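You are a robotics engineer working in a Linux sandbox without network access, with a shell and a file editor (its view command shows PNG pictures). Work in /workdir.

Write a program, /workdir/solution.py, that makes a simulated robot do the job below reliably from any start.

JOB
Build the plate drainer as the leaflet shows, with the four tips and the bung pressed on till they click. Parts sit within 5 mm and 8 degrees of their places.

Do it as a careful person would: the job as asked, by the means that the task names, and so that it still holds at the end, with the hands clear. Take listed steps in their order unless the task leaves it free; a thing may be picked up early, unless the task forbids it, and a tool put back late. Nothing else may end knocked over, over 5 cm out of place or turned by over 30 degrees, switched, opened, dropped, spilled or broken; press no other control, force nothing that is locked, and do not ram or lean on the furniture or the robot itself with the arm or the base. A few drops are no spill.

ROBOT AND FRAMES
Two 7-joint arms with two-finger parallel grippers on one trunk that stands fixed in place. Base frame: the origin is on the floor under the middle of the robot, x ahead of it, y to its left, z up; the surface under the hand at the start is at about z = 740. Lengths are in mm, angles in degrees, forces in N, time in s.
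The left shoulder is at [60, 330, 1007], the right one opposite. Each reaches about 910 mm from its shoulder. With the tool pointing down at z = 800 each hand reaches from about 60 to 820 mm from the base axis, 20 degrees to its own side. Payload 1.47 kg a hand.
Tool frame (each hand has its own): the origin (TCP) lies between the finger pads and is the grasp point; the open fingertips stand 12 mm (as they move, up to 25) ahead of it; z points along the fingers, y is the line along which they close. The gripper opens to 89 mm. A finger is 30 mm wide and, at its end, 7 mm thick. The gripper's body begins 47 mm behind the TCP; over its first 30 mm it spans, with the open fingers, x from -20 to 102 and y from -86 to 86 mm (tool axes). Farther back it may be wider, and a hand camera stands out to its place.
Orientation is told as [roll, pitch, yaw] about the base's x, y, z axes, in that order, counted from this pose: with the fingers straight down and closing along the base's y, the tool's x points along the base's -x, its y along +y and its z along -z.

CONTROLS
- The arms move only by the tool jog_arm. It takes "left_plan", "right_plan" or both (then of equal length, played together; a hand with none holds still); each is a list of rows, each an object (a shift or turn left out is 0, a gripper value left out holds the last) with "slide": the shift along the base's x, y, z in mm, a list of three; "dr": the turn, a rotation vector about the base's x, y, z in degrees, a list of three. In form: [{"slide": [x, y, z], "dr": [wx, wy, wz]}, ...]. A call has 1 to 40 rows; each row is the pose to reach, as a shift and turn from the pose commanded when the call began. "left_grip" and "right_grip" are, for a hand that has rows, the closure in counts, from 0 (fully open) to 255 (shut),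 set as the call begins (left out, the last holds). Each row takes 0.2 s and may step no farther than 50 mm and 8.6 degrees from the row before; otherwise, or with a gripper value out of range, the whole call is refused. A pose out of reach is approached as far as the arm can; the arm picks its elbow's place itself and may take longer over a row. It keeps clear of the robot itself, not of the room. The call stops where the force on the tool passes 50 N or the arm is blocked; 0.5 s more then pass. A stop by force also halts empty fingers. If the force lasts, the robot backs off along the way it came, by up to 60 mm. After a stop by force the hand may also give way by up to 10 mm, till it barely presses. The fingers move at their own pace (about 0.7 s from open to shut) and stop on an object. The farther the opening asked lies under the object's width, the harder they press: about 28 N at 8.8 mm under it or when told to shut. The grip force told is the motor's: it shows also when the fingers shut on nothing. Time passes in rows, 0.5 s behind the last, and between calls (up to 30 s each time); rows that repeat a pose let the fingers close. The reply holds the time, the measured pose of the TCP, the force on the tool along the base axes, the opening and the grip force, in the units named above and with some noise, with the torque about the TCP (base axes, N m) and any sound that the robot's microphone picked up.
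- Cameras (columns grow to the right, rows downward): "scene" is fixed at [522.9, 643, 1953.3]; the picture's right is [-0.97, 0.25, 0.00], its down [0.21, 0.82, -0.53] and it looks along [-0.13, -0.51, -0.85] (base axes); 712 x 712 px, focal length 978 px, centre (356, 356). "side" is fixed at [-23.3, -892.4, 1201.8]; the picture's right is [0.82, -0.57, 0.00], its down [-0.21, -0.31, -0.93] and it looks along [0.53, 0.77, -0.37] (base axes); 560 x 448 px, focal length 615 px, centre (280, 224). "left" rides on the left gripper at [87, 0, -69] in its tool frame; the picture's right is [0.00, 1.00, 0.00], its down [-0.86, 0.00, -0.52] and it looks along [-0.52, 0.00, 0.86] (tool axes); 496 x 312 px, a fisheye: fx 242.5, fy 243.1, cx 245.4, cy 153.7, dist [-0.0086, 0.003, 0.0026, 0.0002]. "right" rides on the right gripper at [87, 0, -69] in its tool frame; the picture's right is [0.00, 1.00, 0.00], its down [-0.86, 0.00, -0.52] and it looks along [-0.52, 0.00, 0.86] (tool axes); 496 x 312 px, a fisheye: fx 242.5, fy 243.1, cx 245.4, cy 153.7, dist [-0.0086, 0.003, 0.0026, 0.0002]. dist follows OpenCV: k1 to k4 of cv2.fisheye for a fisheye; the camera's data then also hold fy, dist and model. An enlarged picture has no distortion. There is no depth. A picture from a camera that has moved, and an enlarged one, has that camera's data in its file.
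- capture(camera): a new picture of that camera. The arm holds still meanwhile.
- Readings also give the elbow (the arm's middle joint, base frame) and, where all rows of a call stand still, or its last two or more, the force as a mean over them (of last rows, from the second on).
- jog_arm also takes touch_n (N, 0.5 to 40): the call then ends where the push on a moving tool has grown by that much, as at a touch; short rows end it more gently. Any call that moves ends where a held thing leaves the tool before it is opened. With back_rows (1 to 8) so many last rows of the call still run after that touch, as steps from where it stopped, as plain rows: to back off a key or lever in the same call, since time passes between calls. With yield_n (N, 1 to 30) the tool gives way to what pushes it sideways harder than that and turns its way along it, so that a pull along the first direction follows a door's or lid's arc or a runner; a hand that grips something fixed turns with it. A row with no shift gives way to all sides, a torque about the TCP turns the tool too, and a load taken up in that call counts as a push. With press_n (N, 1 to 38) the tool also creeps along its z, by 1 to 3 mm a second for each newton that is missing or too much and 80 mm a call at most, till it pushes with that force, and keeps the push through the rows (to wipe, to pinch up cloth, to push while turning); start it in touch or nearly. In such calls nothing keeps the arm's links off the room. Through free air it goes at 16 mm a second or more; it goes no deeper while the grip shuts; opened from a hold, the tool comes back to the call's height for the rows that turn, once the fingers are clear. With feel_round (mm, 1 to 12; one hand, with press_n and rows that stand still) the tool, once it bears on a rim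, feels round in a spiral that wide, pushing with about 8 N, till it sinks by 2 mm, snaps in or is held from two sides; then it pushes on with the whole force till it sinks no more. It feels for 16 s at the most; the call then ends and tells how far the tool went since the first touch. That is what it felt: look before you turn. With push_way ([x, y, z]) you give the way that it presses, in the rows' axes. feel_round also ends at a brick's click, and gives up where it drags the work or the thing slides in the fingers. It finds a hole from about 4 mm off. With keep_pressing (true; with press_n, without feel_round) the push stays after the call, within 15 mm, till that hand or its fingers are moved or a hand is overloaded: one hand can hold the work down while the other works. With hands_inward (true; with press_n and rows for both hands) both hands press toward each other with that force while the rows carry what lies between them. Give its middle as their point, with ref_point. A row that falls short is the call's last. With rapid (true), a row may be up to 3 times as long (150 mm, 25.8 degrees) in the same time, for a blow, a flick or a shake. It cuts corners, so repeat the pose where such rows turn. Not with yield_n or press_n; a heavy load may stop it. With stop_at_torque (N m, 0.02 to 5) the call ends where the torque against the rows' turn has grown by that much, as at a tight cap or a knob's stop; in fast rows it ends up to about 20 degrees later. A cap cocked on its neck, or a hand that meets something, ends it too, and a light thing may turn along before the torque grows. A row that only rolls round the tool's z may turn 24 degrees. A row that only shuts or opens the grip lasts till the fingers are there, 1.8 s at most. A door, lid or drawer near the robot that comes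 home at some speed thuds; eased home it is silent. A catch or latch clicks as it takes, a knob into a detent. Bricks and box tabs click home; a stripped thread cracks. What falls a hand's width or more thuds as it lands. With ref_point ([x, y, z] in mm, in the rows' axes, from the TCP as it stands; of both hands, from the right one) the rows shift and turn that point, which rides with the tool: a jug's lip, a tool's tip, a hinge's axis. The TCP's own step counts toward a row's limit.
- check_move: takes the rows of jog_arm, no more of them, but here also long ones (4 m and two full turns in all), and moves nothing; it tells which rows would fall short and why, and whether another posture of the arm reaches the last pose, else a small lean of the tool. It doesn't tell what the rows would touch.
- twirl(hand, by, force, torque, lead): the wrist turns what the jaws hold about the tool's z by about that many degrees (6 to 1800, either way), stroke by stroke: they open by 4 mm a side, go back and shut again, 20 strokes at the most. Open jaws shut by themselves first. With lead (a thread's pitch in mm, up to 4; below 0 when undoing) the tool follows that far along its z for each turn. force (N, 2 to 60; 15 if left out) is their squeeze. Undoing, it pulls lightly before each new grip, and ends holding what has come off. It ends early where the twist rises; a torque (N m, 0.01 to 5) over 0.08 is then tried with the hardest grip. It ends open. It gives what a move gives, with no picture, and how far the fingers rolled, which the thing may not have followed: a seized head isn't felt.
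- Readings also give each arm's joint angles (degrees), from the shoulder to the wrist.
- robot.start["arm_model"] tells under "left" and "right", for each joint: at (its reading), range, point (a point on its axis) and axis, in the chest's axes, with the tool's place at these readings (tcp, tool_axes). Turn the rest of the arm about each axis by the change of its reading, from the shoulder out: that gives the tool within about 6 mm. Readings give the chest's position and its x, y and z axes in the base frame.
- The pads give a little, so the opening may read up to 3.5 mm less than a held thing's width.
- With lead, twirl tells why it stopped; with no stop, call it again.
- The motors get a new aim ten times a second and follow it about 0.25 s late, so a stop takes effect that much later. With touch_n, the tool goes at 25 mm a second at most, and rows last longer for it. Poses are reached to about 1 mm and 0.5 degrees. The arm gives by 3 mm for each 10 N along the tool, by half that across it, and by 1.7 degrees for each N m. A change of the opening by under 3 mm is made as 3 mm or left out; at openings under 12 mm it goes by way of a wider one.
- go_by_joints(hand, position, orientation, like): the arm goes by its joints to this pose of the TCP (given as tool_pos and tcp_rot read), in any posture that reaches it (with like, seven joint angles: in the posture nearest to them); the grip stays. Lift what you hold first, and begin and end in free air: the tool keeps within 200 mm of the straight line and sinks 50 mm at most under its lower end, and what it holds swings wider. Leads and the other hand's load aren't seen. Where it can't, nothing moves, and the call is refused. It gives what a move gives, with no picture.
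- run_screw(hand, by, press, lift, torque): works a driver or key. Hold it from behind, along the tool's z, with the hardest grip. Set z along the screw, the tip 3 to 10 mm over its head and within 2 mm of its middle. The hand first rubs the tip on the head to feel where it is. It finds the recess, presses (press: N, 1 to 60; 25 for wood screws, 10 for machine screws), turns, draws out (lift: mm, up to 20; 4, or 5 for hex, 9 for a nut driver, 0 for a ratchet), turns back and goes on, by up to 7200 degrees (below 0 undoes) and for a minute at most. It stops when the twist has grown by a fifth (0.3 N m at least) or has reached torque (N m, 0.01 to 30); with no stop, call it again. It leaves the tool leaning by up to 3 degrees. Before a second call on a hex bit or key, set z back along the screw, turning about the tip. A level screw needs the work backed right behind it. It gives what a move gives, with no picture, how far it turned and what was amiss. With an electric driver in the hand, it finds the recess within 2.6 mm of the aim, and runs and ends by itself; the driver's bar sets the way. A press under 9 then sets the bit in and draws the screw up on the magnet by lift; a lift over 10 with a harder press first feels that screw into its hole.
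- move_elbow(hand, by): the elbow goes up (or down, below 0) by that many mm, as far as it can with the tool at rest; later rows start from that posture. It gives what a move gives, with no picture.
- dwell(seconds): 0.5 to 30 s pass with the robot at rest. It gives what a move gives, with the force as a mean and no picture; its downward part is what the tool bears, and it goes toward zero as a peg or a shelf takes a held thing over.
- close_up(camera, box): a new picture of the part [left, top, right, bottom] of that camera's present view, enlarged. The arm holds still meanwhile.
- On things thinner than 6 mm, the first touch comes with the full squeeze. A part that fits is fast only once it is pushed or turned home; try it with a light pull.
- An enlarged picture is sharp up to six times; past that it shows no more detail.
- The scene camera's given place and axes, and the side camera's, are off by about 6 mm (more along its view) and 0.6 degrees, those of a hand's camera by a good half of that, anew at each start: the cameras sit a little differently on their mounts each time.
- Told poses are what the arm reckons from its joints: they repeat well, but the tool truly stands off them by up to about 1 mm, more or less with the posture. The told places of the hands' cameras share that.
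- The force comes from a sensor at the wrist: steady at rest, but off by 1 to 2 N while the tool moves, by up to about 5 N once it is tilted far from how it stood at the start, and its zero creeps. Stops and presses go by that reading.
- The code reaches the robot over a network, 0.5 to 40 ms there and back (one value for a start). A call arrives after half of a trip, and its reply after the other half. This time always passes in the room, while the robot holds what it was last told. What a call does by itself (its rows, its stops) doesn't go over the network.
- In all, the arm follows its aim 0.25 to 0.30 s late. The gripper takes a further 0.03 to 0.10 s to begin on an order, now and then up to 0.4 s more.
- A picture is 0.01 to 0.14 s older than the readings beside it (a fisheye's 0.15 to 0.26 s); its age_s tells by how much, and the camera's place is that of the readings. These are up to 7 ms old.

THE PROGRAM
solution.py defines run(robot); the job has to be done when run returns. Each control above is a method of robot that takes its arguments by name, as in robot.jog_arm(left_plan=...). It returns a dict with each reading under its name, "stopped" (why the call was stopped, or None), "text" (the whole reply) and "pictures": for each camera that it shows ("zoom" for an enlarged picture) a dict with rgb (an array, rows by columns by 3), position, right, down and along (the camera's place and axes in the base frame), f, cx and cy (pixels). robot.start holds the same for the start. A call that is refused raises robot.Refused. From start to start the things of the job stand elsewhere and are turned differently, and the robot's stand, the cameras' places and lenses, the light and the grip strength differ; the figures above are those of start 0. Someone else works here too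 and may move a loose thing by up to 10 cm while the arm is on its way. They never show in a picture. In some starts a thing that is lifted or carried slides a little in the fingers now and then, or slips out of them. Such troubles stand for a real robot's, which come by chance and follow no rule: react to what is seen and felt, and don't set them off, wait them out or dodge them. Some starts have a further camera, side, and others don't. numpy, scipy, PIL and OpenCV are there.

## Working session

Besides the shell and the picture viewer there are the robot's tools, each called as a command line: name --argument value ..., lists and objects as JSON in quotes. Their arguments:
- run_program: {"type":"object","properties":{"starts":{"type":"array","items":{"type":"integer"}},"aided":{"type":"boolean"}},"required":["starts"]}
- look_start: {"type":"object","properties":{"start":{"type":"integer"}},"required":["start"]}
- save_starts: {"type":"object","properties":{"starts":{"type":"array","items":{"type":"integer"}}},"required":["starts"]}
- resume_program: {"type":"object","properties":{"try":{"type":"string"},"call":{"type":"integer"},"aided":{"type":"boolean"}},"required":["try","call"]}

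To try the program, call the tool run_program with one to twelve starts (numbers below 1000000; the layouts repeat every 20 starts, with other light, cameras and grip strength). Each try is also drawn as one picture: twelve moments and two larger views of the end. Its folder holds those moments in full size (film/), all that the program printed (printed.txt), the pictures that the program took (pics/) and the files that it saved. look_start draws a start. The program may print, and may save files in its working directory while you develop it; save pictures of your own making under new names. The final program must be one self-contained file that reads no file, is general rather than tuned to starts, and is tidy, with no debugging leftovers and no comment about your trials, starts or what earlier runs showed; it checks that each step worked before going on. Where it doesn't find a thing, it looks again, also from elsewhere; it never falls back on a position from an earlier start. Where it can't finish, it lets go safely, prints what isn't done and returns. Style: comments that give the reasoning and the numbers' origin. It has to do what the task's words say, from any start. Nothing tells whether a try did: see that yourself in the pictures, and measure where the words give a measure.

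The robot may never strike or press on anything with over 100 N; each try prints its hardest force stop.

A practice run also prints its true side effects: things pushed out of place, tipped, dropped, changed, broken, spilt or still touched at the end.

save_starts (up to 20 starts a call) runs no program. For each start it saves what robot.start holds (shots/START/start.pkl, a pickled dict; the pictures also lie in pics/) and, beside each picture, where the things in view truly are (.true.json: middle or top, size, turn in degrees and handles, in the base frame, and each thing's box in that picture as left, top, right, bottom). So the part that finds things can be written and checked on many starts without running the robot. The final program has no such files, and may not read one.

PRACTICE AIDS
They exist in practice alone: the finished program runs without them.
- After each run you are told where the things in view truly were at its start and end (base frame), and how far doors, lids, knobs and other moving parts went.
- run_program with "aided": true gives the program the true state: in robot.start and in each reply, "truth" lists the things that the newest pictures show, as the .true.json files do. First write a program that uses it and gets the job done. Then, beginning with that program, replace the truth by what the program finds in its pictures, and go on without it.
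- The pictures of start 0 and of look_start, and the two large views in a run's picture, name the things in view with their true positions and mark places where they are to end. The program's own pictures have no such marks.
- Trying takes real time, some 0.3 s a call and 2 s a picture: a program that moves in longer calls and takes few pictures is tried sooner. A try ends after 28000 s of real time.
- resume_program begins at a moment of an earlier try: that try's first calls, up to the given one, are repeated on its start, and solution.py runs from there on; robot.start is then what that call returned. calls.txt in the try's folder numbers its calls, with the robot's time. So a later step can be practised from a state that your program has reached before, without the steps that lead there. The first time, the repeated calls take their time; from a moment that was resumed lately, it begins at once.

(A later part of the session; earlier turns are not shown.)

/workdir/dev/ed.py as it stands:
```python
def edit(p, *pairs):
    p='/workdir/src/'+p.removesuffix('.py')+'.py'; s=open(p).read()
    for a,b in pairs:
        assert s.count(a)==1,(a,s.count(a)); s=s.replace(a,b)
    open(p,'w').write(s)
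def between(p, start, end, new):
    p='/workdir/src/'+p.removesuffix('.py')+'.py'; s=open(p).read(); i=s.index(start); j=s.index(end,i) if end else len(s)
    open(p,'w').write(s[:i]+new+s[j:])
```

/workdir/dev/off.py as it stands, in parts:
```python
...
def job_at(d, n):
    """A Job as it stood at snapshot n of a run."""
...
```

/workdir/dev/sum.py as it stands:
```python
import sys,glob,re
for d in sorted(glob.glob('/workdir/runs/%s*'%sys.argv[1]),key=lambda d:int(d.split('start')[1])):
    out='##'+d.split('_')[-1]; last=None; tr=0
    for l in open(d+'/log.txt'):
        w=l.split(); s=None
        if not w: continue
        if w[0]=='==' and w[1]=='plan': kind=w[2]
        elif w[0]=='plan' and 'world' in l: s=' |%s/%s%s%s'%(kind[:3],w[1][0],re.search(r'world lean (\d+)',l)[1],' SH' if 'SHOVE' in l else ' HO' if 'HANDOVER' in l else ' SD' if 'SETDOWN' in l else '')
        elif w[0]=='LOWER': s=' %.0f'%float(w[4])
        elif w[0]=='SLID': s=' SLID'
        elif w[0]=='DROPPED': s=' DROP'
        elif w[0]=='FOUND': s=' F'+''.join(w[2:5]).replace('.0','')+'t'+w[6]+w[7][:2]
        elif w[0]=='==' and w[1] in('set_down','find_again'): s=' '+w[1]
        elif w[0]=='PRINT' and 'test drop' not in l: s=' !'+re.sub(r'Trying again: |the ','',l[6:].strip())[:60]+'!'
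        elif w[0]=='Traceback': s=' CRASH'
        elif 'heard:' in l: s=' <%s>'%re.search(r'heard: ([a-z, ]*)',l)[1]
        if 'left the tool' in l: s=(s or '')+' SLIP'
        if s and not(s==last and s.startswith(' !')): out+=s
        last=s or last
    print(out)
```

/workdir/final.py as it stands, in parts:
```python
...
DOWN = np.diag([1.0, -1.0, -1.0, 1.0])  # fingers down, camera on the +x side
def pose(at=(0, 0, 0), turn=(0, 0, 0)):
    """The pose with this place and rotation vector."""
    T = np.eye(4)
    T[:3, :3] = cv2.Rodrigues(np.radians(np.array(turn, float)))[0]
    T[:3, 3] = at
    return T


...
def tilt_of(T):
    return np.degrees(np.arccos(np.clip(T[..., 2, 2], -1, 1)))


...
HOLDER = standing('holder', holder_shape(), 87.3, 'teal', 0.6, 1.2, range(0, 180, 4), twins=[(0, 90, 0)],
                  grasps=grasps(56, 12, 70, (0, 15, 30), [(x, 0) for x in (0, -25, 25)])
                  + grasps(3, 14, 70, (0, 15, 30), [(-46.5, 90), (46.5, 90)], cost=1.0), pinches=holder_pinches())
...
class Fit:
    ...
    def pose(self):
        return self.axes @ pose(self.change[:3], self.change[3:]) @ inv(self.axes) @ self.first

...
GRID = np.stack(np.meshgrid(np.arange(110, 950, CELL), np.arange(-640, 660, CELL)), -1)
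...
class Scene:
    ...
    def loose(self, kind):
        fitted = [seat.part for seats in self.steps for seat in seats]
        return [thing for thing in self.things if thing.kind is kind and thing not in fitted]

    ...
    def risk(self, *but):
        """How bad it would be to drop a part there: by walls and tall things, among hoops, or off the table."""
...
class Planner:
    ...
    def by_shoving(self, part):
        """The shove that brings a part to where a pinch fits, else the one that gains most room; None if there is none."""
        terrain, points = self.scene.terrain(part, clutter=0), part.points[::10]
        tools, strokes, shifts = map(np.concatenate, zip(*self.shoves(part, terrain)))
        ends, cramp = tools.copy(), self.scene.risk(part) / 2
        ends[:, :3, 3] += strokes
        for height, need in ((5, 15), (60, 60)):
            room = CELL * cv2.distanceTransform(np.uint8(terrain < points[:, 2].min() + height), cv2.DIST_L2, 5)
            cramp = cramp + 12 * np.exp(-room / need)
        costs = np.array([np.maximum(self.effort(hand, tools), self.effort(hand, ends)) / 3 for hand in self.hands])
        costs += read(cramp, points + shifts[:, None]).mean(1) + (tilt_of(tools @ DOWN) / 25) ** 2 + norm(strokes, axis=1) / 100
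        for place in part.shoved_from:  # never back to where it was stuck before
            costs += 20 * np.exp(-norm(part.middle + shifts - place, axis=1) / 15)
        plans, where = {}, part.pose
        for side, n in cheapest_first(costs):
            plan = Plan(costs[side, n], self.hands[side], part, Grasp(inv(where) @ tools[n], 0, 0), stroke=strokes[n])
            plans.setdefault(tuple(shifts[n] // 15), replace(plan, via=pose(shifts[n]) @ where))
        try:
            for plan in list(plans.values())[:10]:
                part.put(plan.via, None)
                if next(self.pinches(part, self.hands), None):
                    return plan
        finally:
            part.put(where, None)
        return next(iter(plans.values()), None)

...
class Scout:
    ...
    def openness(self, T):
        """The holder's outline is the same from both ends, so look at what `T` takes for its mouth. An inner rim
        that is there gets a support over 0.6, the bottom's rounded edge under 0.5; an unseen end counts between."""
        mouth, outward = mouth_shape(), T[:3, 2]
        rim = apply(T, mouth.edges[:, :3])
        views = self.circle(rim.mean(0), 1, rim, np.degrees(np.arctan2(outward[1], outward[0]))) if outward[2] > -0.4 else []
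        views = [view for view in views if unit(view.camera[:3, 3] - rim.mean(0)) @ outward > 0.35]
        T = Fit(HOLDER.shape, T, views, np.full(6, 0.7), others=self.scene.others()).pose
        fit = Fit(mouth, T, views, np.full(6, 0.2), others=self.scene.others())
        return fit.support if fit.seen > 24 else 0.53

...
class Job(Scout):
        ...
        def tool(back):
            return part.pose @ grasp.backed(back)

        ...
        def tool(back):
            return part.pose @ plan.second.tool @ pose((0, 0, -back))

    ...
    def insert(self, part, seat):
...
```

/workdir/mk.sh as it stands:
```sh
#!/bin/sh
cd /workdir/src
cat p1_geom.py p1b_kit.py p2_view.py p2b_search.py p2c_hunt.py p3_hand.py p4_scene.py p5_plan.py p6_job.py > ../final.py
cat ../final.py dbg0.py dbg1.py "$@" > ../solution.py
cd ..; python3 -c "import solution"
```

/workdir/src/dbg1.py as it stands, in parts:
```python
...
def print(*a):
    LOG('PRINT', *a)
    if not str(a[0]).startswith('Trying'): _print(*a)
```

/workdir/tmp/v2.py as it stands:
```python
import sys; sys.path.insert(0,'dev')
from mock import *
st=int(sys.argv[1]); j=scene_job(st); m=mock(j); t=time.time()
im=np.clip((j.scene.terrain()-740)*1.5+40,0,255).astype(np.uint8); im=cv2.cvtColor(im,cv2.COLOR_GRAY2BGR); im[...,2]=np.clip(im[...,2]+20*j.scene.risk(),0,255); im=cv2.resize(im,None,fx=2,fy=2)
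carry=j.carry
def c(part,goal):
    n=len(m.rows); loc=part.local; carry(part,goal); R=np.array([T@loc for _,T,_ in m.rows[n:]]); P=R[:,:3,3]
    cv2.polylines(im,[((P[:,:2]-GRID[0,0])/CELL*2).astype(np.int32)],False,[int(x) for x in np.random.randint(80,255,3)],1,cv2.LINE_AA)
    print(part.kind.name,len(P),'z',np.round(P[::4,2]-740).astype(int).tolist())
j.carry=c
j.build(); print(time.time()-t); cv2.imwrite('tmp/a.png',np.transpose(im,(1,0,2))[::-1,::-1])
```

```bash
cd /workdir; python3 dev/sum.py 035 | cut -c1-700; for d in runs/035_start*; do echo $d $(grep "OPENNESS" $d/log.txt | cut -c12-17 | tr '\n' ' '); done; grep -n "DROPPED" -B4 runs/035_start12/log.txt runs/035_start13/log.txt | cut -c1-200
```

```text
##start0 |hol/r0 DROP F[587,-393,784]t0st |hol/r0 SLIP SLIP !right hand did not arrive (stopped in row 5 (right hand): he! SLIP F[589,-397,784]t0st |hol/r0 -1 |div/r0 89 89 89 86 86 86 82 2 |div/r0 84 84 84 84 0 !The plate drainer is built.!
##start2 |hol/r15 !holder is not where it was.! F[676,-413,784]t0st |hol/r0 DROP F[563,-444,768]t90fa |hol/r30 HO -0 |div/r0 -0 |div/r0 88 87 88 83 -1 !The plate drainer is built.!
##start4 |hol/r0 DROP F[611,-244,783]t67fa |hol/r0 HO -0 |div/l15 0 |div/r0 84 -0 !The plate drainer is built.!
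##start7 |hol/r0 DROP F[554,-219,768]t90fa |hol/r15 HO 12 -0 |div/l0 -1 |div/l0 -0 !The plate drainer is built.!
##start10 |hol/r0 DROP F[664,-286,768]t90fa |hol/r15 HO -0 |div/r0 -0 |div/r0 1 !The plate drainer is built.!
##start11 |hol/r0 DROP F[596,-372,784]t0st |hol/r0 -0 |div/r0 80 -0 |div/r0 0 !The plate drainer is built.!
##start12 |hol/r0 DROP F[678,-278,785]t62fa |hol/r47 23 22 22 22 22 22 23 23 23 23 23 23 23 22 22 22 22 23 23 23 23 23 23 23 22 22 23 22 22 22 !holder does not go in.! 23 22 22 23 23 23 23 22 23 23 23 23 22 22 22 22 22 22 23 23 23 22 22 22 22 22 22 23 23 22 !holder does not go in.! set_down F[670,-340,784]t0st |hol/r0 22 22 22 22 22 22 23 23 23 22 22 22 22 22 22 22 22 23 22 22 22 23 23 23 22 23 22 23 22 23 !holder does not go in.! 23 23 23 23 23 23 22 22 22 23 23 23 22 22 22 22 22 22 23 23 23 22 22 23 23 23 23 22 22 22 !holder does not go in.! set_down F[671,-340,784]t0st |hol/r0 22 22 22 23 23 23 22 22 22 22 23 22 23 23 23 23 23 23 22 22 22 22 22 22 23 23 22 22 22 22 !holder does not go in.
##start13 |hol/r15 !holder is not where it was.! F[810,-223,784]t0st |hol/r53 HO DROP F[710,-200,769]t89fa |hol/r15 SH F[711,-199,768]t90fa |hol/r0 SH F[740,-253,768]t90fa |hol/r7 SH F[754,-270,769]t89fa |hol/r7 SH F[777,-288,768]t90fa |hol/r7 SH F[806,-290,768]t90fa |hol/r15 SH F[836,-304,768]t90fa |hol/r15 SH F[845,-306,769]t89fa |hol/r15 SH !Stopped: holder is nowhere to be seen. Not put in: 1 x holde!
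##start16 |hol/r15 DROP F[774,-214,768]t90fa |hol/r15 HO 0 |div/r0 0 |div/r0 1 !The plate drainer is built.!
##start18 |hol/r0 DROP F[697,-249,768]t90fa |hol/r23 HO 0 |div/r0 -1 |div/r0 -0 !The plate drainer is built.!
runs/035_start0 0.82 0.53 0.84 0.53
runs/035_start10 0.70 0.27
runs/035_start11 0.94 0.53
runs/035_start12 0.97 0.53 0.82 0.53 0.82 0.53 0.86 0.53
runs/035_start13 0.94 0.53 0.32 0.76 0.33 0.67 0.69 0.29 0.32 0.69 0.70 0.22 0.16 0.53 0.53 0.06 0.32 0.53
runs/035_start16 0.56 0.08
runs/035_start18 0.82 0.07
runs/035_start2 0.90 0.53 0.36 0.75
runs/035_start4 0.85 0.53
runs/035_start7 0.22 0.56
runs/035_start12/log.txt-157-   r t189.8 n2 [616.9, -211.3, 836.7] hd-75 ln62 miss [-1.2, -0.1, -0.3, 0.0, -0.5, 0.1] F [0.1, 0.4, 0.2] op 16.8 J[25, 43, 9, 90, -63, 86, 138] P[538, 58, 81, -136]  
runs/035_start12/log.txt-158-   r t190.8 n2 [612.0, -194.2, 855.9] hd-75 ln62 miss [-0.7, 0.1, -0.2, -0.1, -0.2, 0.1] F [0.2, 0.3, 0.3] op 16.8 J[26, 42, 10, 88, -62, 88, 136] P[543, 57, 84, -134]  
runs/035_start12/log.txt-159-   r t192.0 n3 [611.5, -194.2, 915.9] hd-75 ln62 miss [-0.4, 0.5, -0.2, -0.0, -0.1, 0.0] F [0.2, 0.4, 0.2] op 16.8 J[25, 37, 12, 88, -62, 92, 132] P[543, 56, 87, -130]  
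runs/035_start12/log.txt-160-   r t193.2 n2 [611.5, -194.2, 916.0] hd-75 ln62 miss [-0.1, 0.3, -0.1, -0.0, -0.1, 0.0] F [0.3, 0.4, 0.1] op 0.0 J[25, 37, 12, 88, -62, 92, 132] P[543, 56, 87, -130]  
runs/035_start12/log.txt:161:   DROPPED [669.0, -226.0, 891.0]
--
runs/035_start13/log.txt-186-   r t202.4 n2 [695.7, -250.5, 854.9] hd-41 ln10 miss [0.4, 0.0, -0.0, 0.0, -0.1, -0.1] F [0.4, -0.7, 0.2] op 16.8 J[-1, 46, 9, 67, 0, 73, 47] P[601, 7, 73, -43]  
runs/035_start13/log.txt-187-   r t203.5 n2 [697.6, -252.6, 885.5] hd-41 ln10 miss [-0.5, 0.3, -0.8, 0.0, -0.0, -0.1] F [0.3, -0.3, -0.2] op 16.8 J[-1, 45, 9, 63, 0, 77, 47] P[608, 7, 77, -43]  
runs/035_start13/log.txt-188-   r t204.6 n3 [698.3, -252.3, 945.7] hd-41 ln10 miss [0.1, -0.5, -0.6, 0.0, -0.0, -0.0] F [0.2, -0.9, -0.3] op 16.8 J[0, 45, 9, 54, 0, 87, 47] P[625, 6, 87, -44]  
runs/035_start13/log.txt-189-   r t205.8 n2 [697.6, -252.4, 945.1] hd-41 ln10 miss [-0.3, 0.3, 0.3, 0.0, -0.0, -0.0] F [0.6, -1.0, -0.3] op 0.0 J[0, 45, 9, 54, 0, 87, 47] P[624, 6, 86, -44]  
runs/035_start13/log.txt:190:   DROPPED [694.0, -187.0, 906.0]
```

View /workdir/runs/035_start12/film.png

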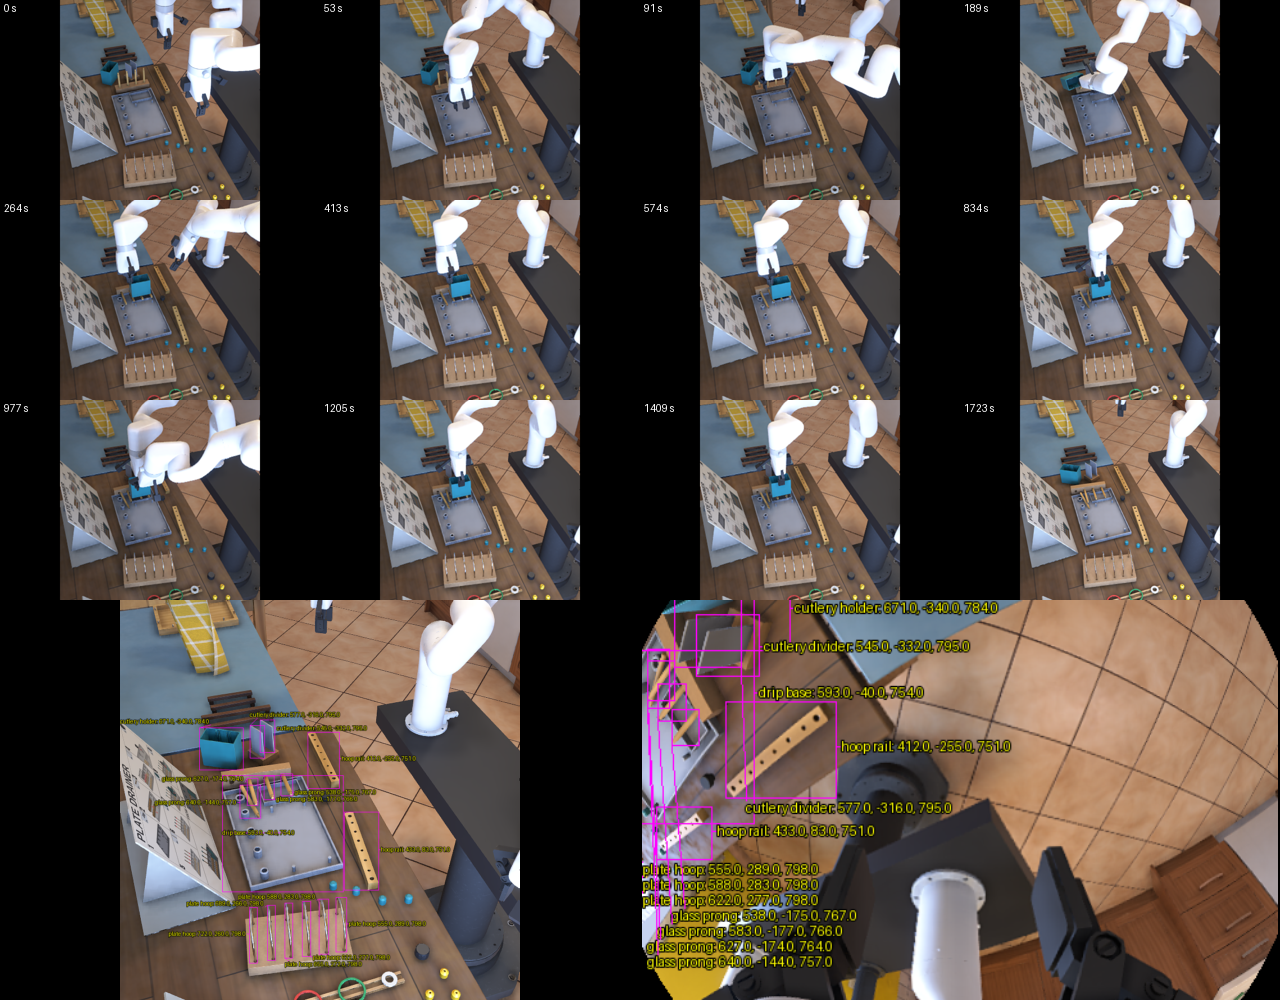

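```bash
cd /workdir; grep -n "plan \|FOUND\|snap\|TROUBLE\|OPENNESS" runs/035_start13/log.txt | cut -c1-170 | sed -n 1,45p; grep -n "look v" runs/035_start13/log.txt | sed -n 40,62p | cut -c1-60 | tr '\n' ';'
```

```text
105:== plan holder t=133
106:   snap 0
107:   plan right cost 6.1 lean 15 at [758.0, -269.0, 740.0] w 3 world lean 15  0.1s
116:!! TROUBLE in pick the holder is not where it was
119:   snap 1
150:   OPENNESS 0.94 [0.0, -0.0, 1.0]
153:   OPENNESS 0.53 [-0.0, 0.0, -1.0]
154:   FOUND holder [810.0, -223.0, 784.0] tilt 0 standing
155:== plan holder t=179
156:   snap 2
157:   plan right cost 23.2 lean 53 at [810.0, -223.0, 740.0] w 3 world lean 53 HANDOVER 6.8s
191:!! TROUBLE in hand_over test drop
194:   snap 3
225:   OPENNESS 0.32 [-0.8, 0.6, 0.0]
230:   OPENNESS 0.76 [0.8, -0.6, -0.0]
231:   FOUND holder [710.0, -200.0, 769.0] tilt 89 fallen
232:== plan holder t=244
233:   snap 4
234:   plan right cost 4.1 lean 85 at [676.0, -172.0, 769.0] w 0 world lean 15 SHOVE [ 38. -59.   0.] 152.0s
244:   snap 5
275:   OPENNESS 0.33 [-0.8, 0.6, 0.0]
280:   OPENNESS 0.67 [0.8, -0.6, -0.0]
281:   FOUND holder [711.0, -199.0, 768.0] tilt 90 fallen
282:== plan holder t=324
283:   snap 6
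284:   plan right cost 4.3 lean 90 at [677.0, -171.0, 769.0] w 0 world lean 0 SHOVE [ 32. -62.   0.] 156.3s
295:   snap 7
325:   OPENNESS 0.69 [0.6, -0.8, -0.0]
330:   OPENNESS 0.29 [-0.6, 0.8, 0.0]
331:   FOUND holder [740.0, -253.0, 768.0] tilt 90 fallen
332:== plan holder t=403
333:   snap 8
334:   plan right cost 3.3 lean 94 at [713.0, -218.0, 768.0] w 0 world lean 7 SHOVE [ 16. -19.   0.] 125.1s
345:   snap 9
376:   OPENNESS 0.32 [-0.6, 0.8, 0.0]
381:   OPENNESS 0.69 [0.6, -0.8, -0.0]
382:   FOUND holder [754.0, -270.0, 769.0] tilt 89 fallen
383:== plan holder t=487
384:   snap 10
385:   plan right cost 3.7 lean 96 at [727.0, -236.0, 769.0] w 0 world lean 7 SHOVE [ 36. -18.   0.] 107.9s
396:   snap 11
434:   OPENNESS 0.70 [0.7, -0.7, 0.0]
439:   OPENNESS 0.22 [-0.7, 0.7, -0.0]
440:   FOUND holder [777.0, -288.0, 768.0] tilt 90 fallen
441:== plan holder t=575
198:   look v039 right locate holder;200:   look v040 right locate holder;202:   look v041 right locate holder;213:   look v042 right locate holder;215:   look v043 right locate holder;217:   look v044 right locate holder;222:   look v045 right locate holder;227:   look v046 right locate holder;237:   look v047 right shove holder;246:   look v048 right locate holder;248:   look v049 right locate holder;250:   look v050 right locate holder;252:   look v051 right locate holder;263:   look v052 right locate holder;265:   look v053 right locate holder;268:   look v054 right locate holder;272:   look v055 right locate holder;277:   look v056 right locate holder;287:   look v057 right shove holder;297:   look v058 right locate holder;299:   look v059 right locate holder;301:   look v060 right locate holder;303:   look v061 right locate holder;
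```

View /workdir/runs/035_start13/film.png

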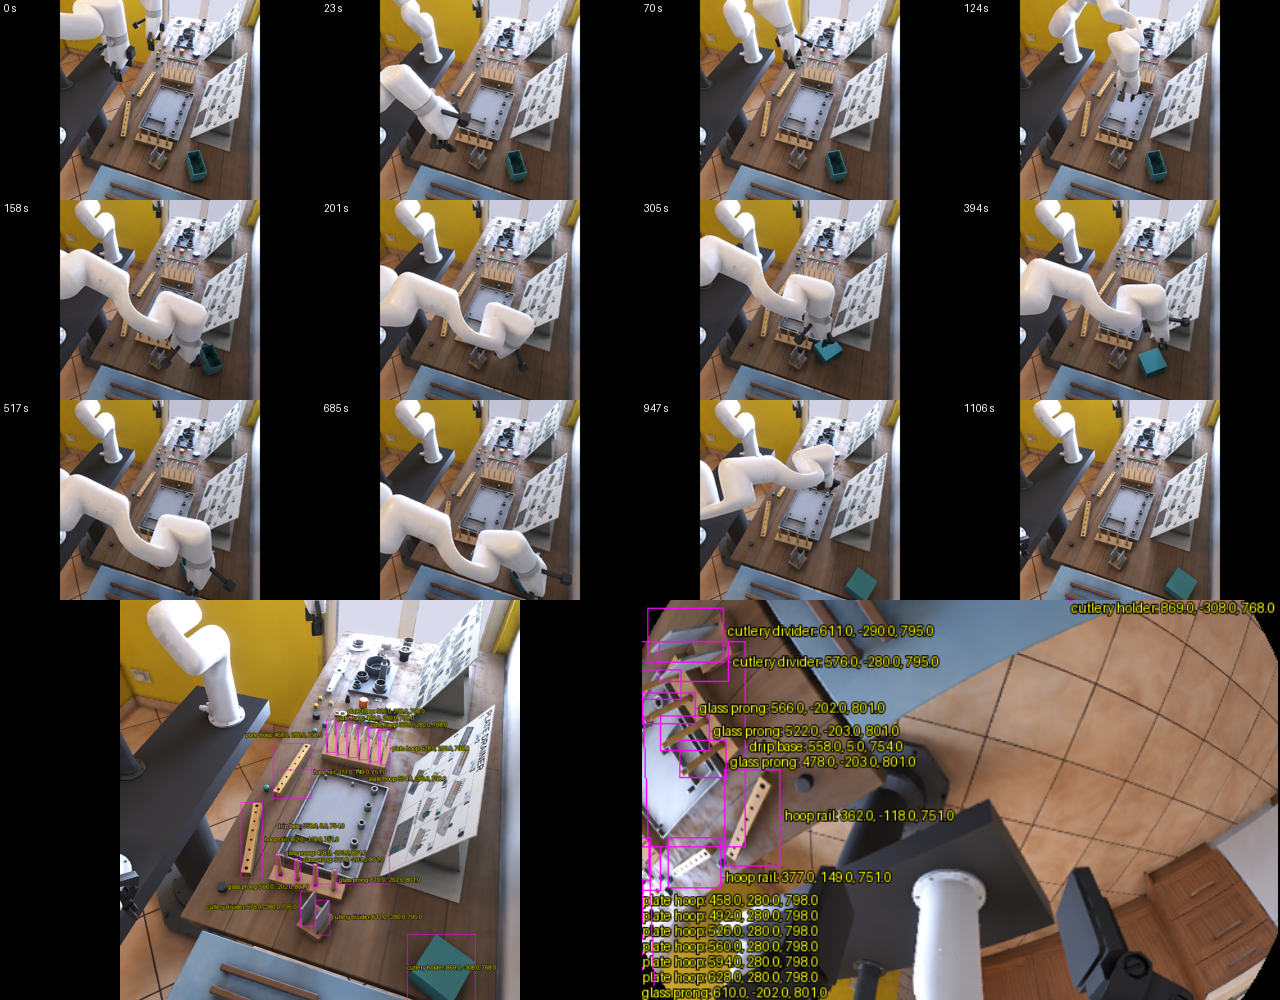

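```bash
cd /workdir; cat > tmp/edit.py <<'E'
import sys; sys.path.insert(0,'dev'); from ed import *
edit('p5_plan', ('''        ends, cramp = tools.copy(), self.scene.risk(part) / 2
''','''        # Beyond 600 mm the hands can lean one way only, and could not shove it back.
        ends, cramp = tools.copy(), self.scene.risk(part) / 2 + np.maximum(norm(GRID, axis=2) - 600, 0) / 6
'''))
edit('p6_job', ('''that is there gets a support over 0.6, the bottom's rounded edge under 0.5; an unseen end counts between."""''',
'''that is there gets a support over 0.55, the bottom's rounded edge under 0.45; an unseen end counts between."""'''),
('else 0.53','else 0.5'))
E
python3 tmp/edit.py; grep -n "^GRID\|^CELL" src/*.py; cat > tmp/m3.py <<'E'
import sys; sys.path.insert(0, "/workdir"); from dev.off import *
j,S=job_at('runs/035_start13',int(sys.argv[1]))
part=j.scene.loose(HOLDER)[0]
t=time.time(); p=j.planner.by_shoving(part); print(part.middle, p.hand.name, p.cost, p.stroke, tilt_of(part.pose@p.grasp.tool@DOWN), time.time()-t)
E
(python3 tmp/m3.py 4 & python3 tmp/m3.py 8; wait)
```

```text
src/p2b_search.py:5:CELL = 2.5  # about one pixel of a wide picture at the table's far corners
src/p2b_search.py:6:GRID = np.stack(np.meshgrid(np.arange(110, 950, CELL), np.arange(-640, 660, CELL)), -1)
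[ 740.11 -252.86  768.18] right 30.260279014793195 [-65.44  24.85   0.  ] 14.999999999999996 6.196407318115234
[ 709.58 -199.88  768.7 ] right 31.262934538932274 [  1.83 -24.93   0.  ] 14.999999999999996 104.99555373191833
```

```bash
cd /workdir; ./mk.sh; rm -rf src_bak_035; cp -r src src_bak_035; timeout 550 python3 tmp/v2.py 1 | tail -3
```

```text
divider 21 z [15, 37, 40, 88, 109, 110]
divider 21 z [15, 37, 40, 91, 109, 110]
13.385548830032349
```

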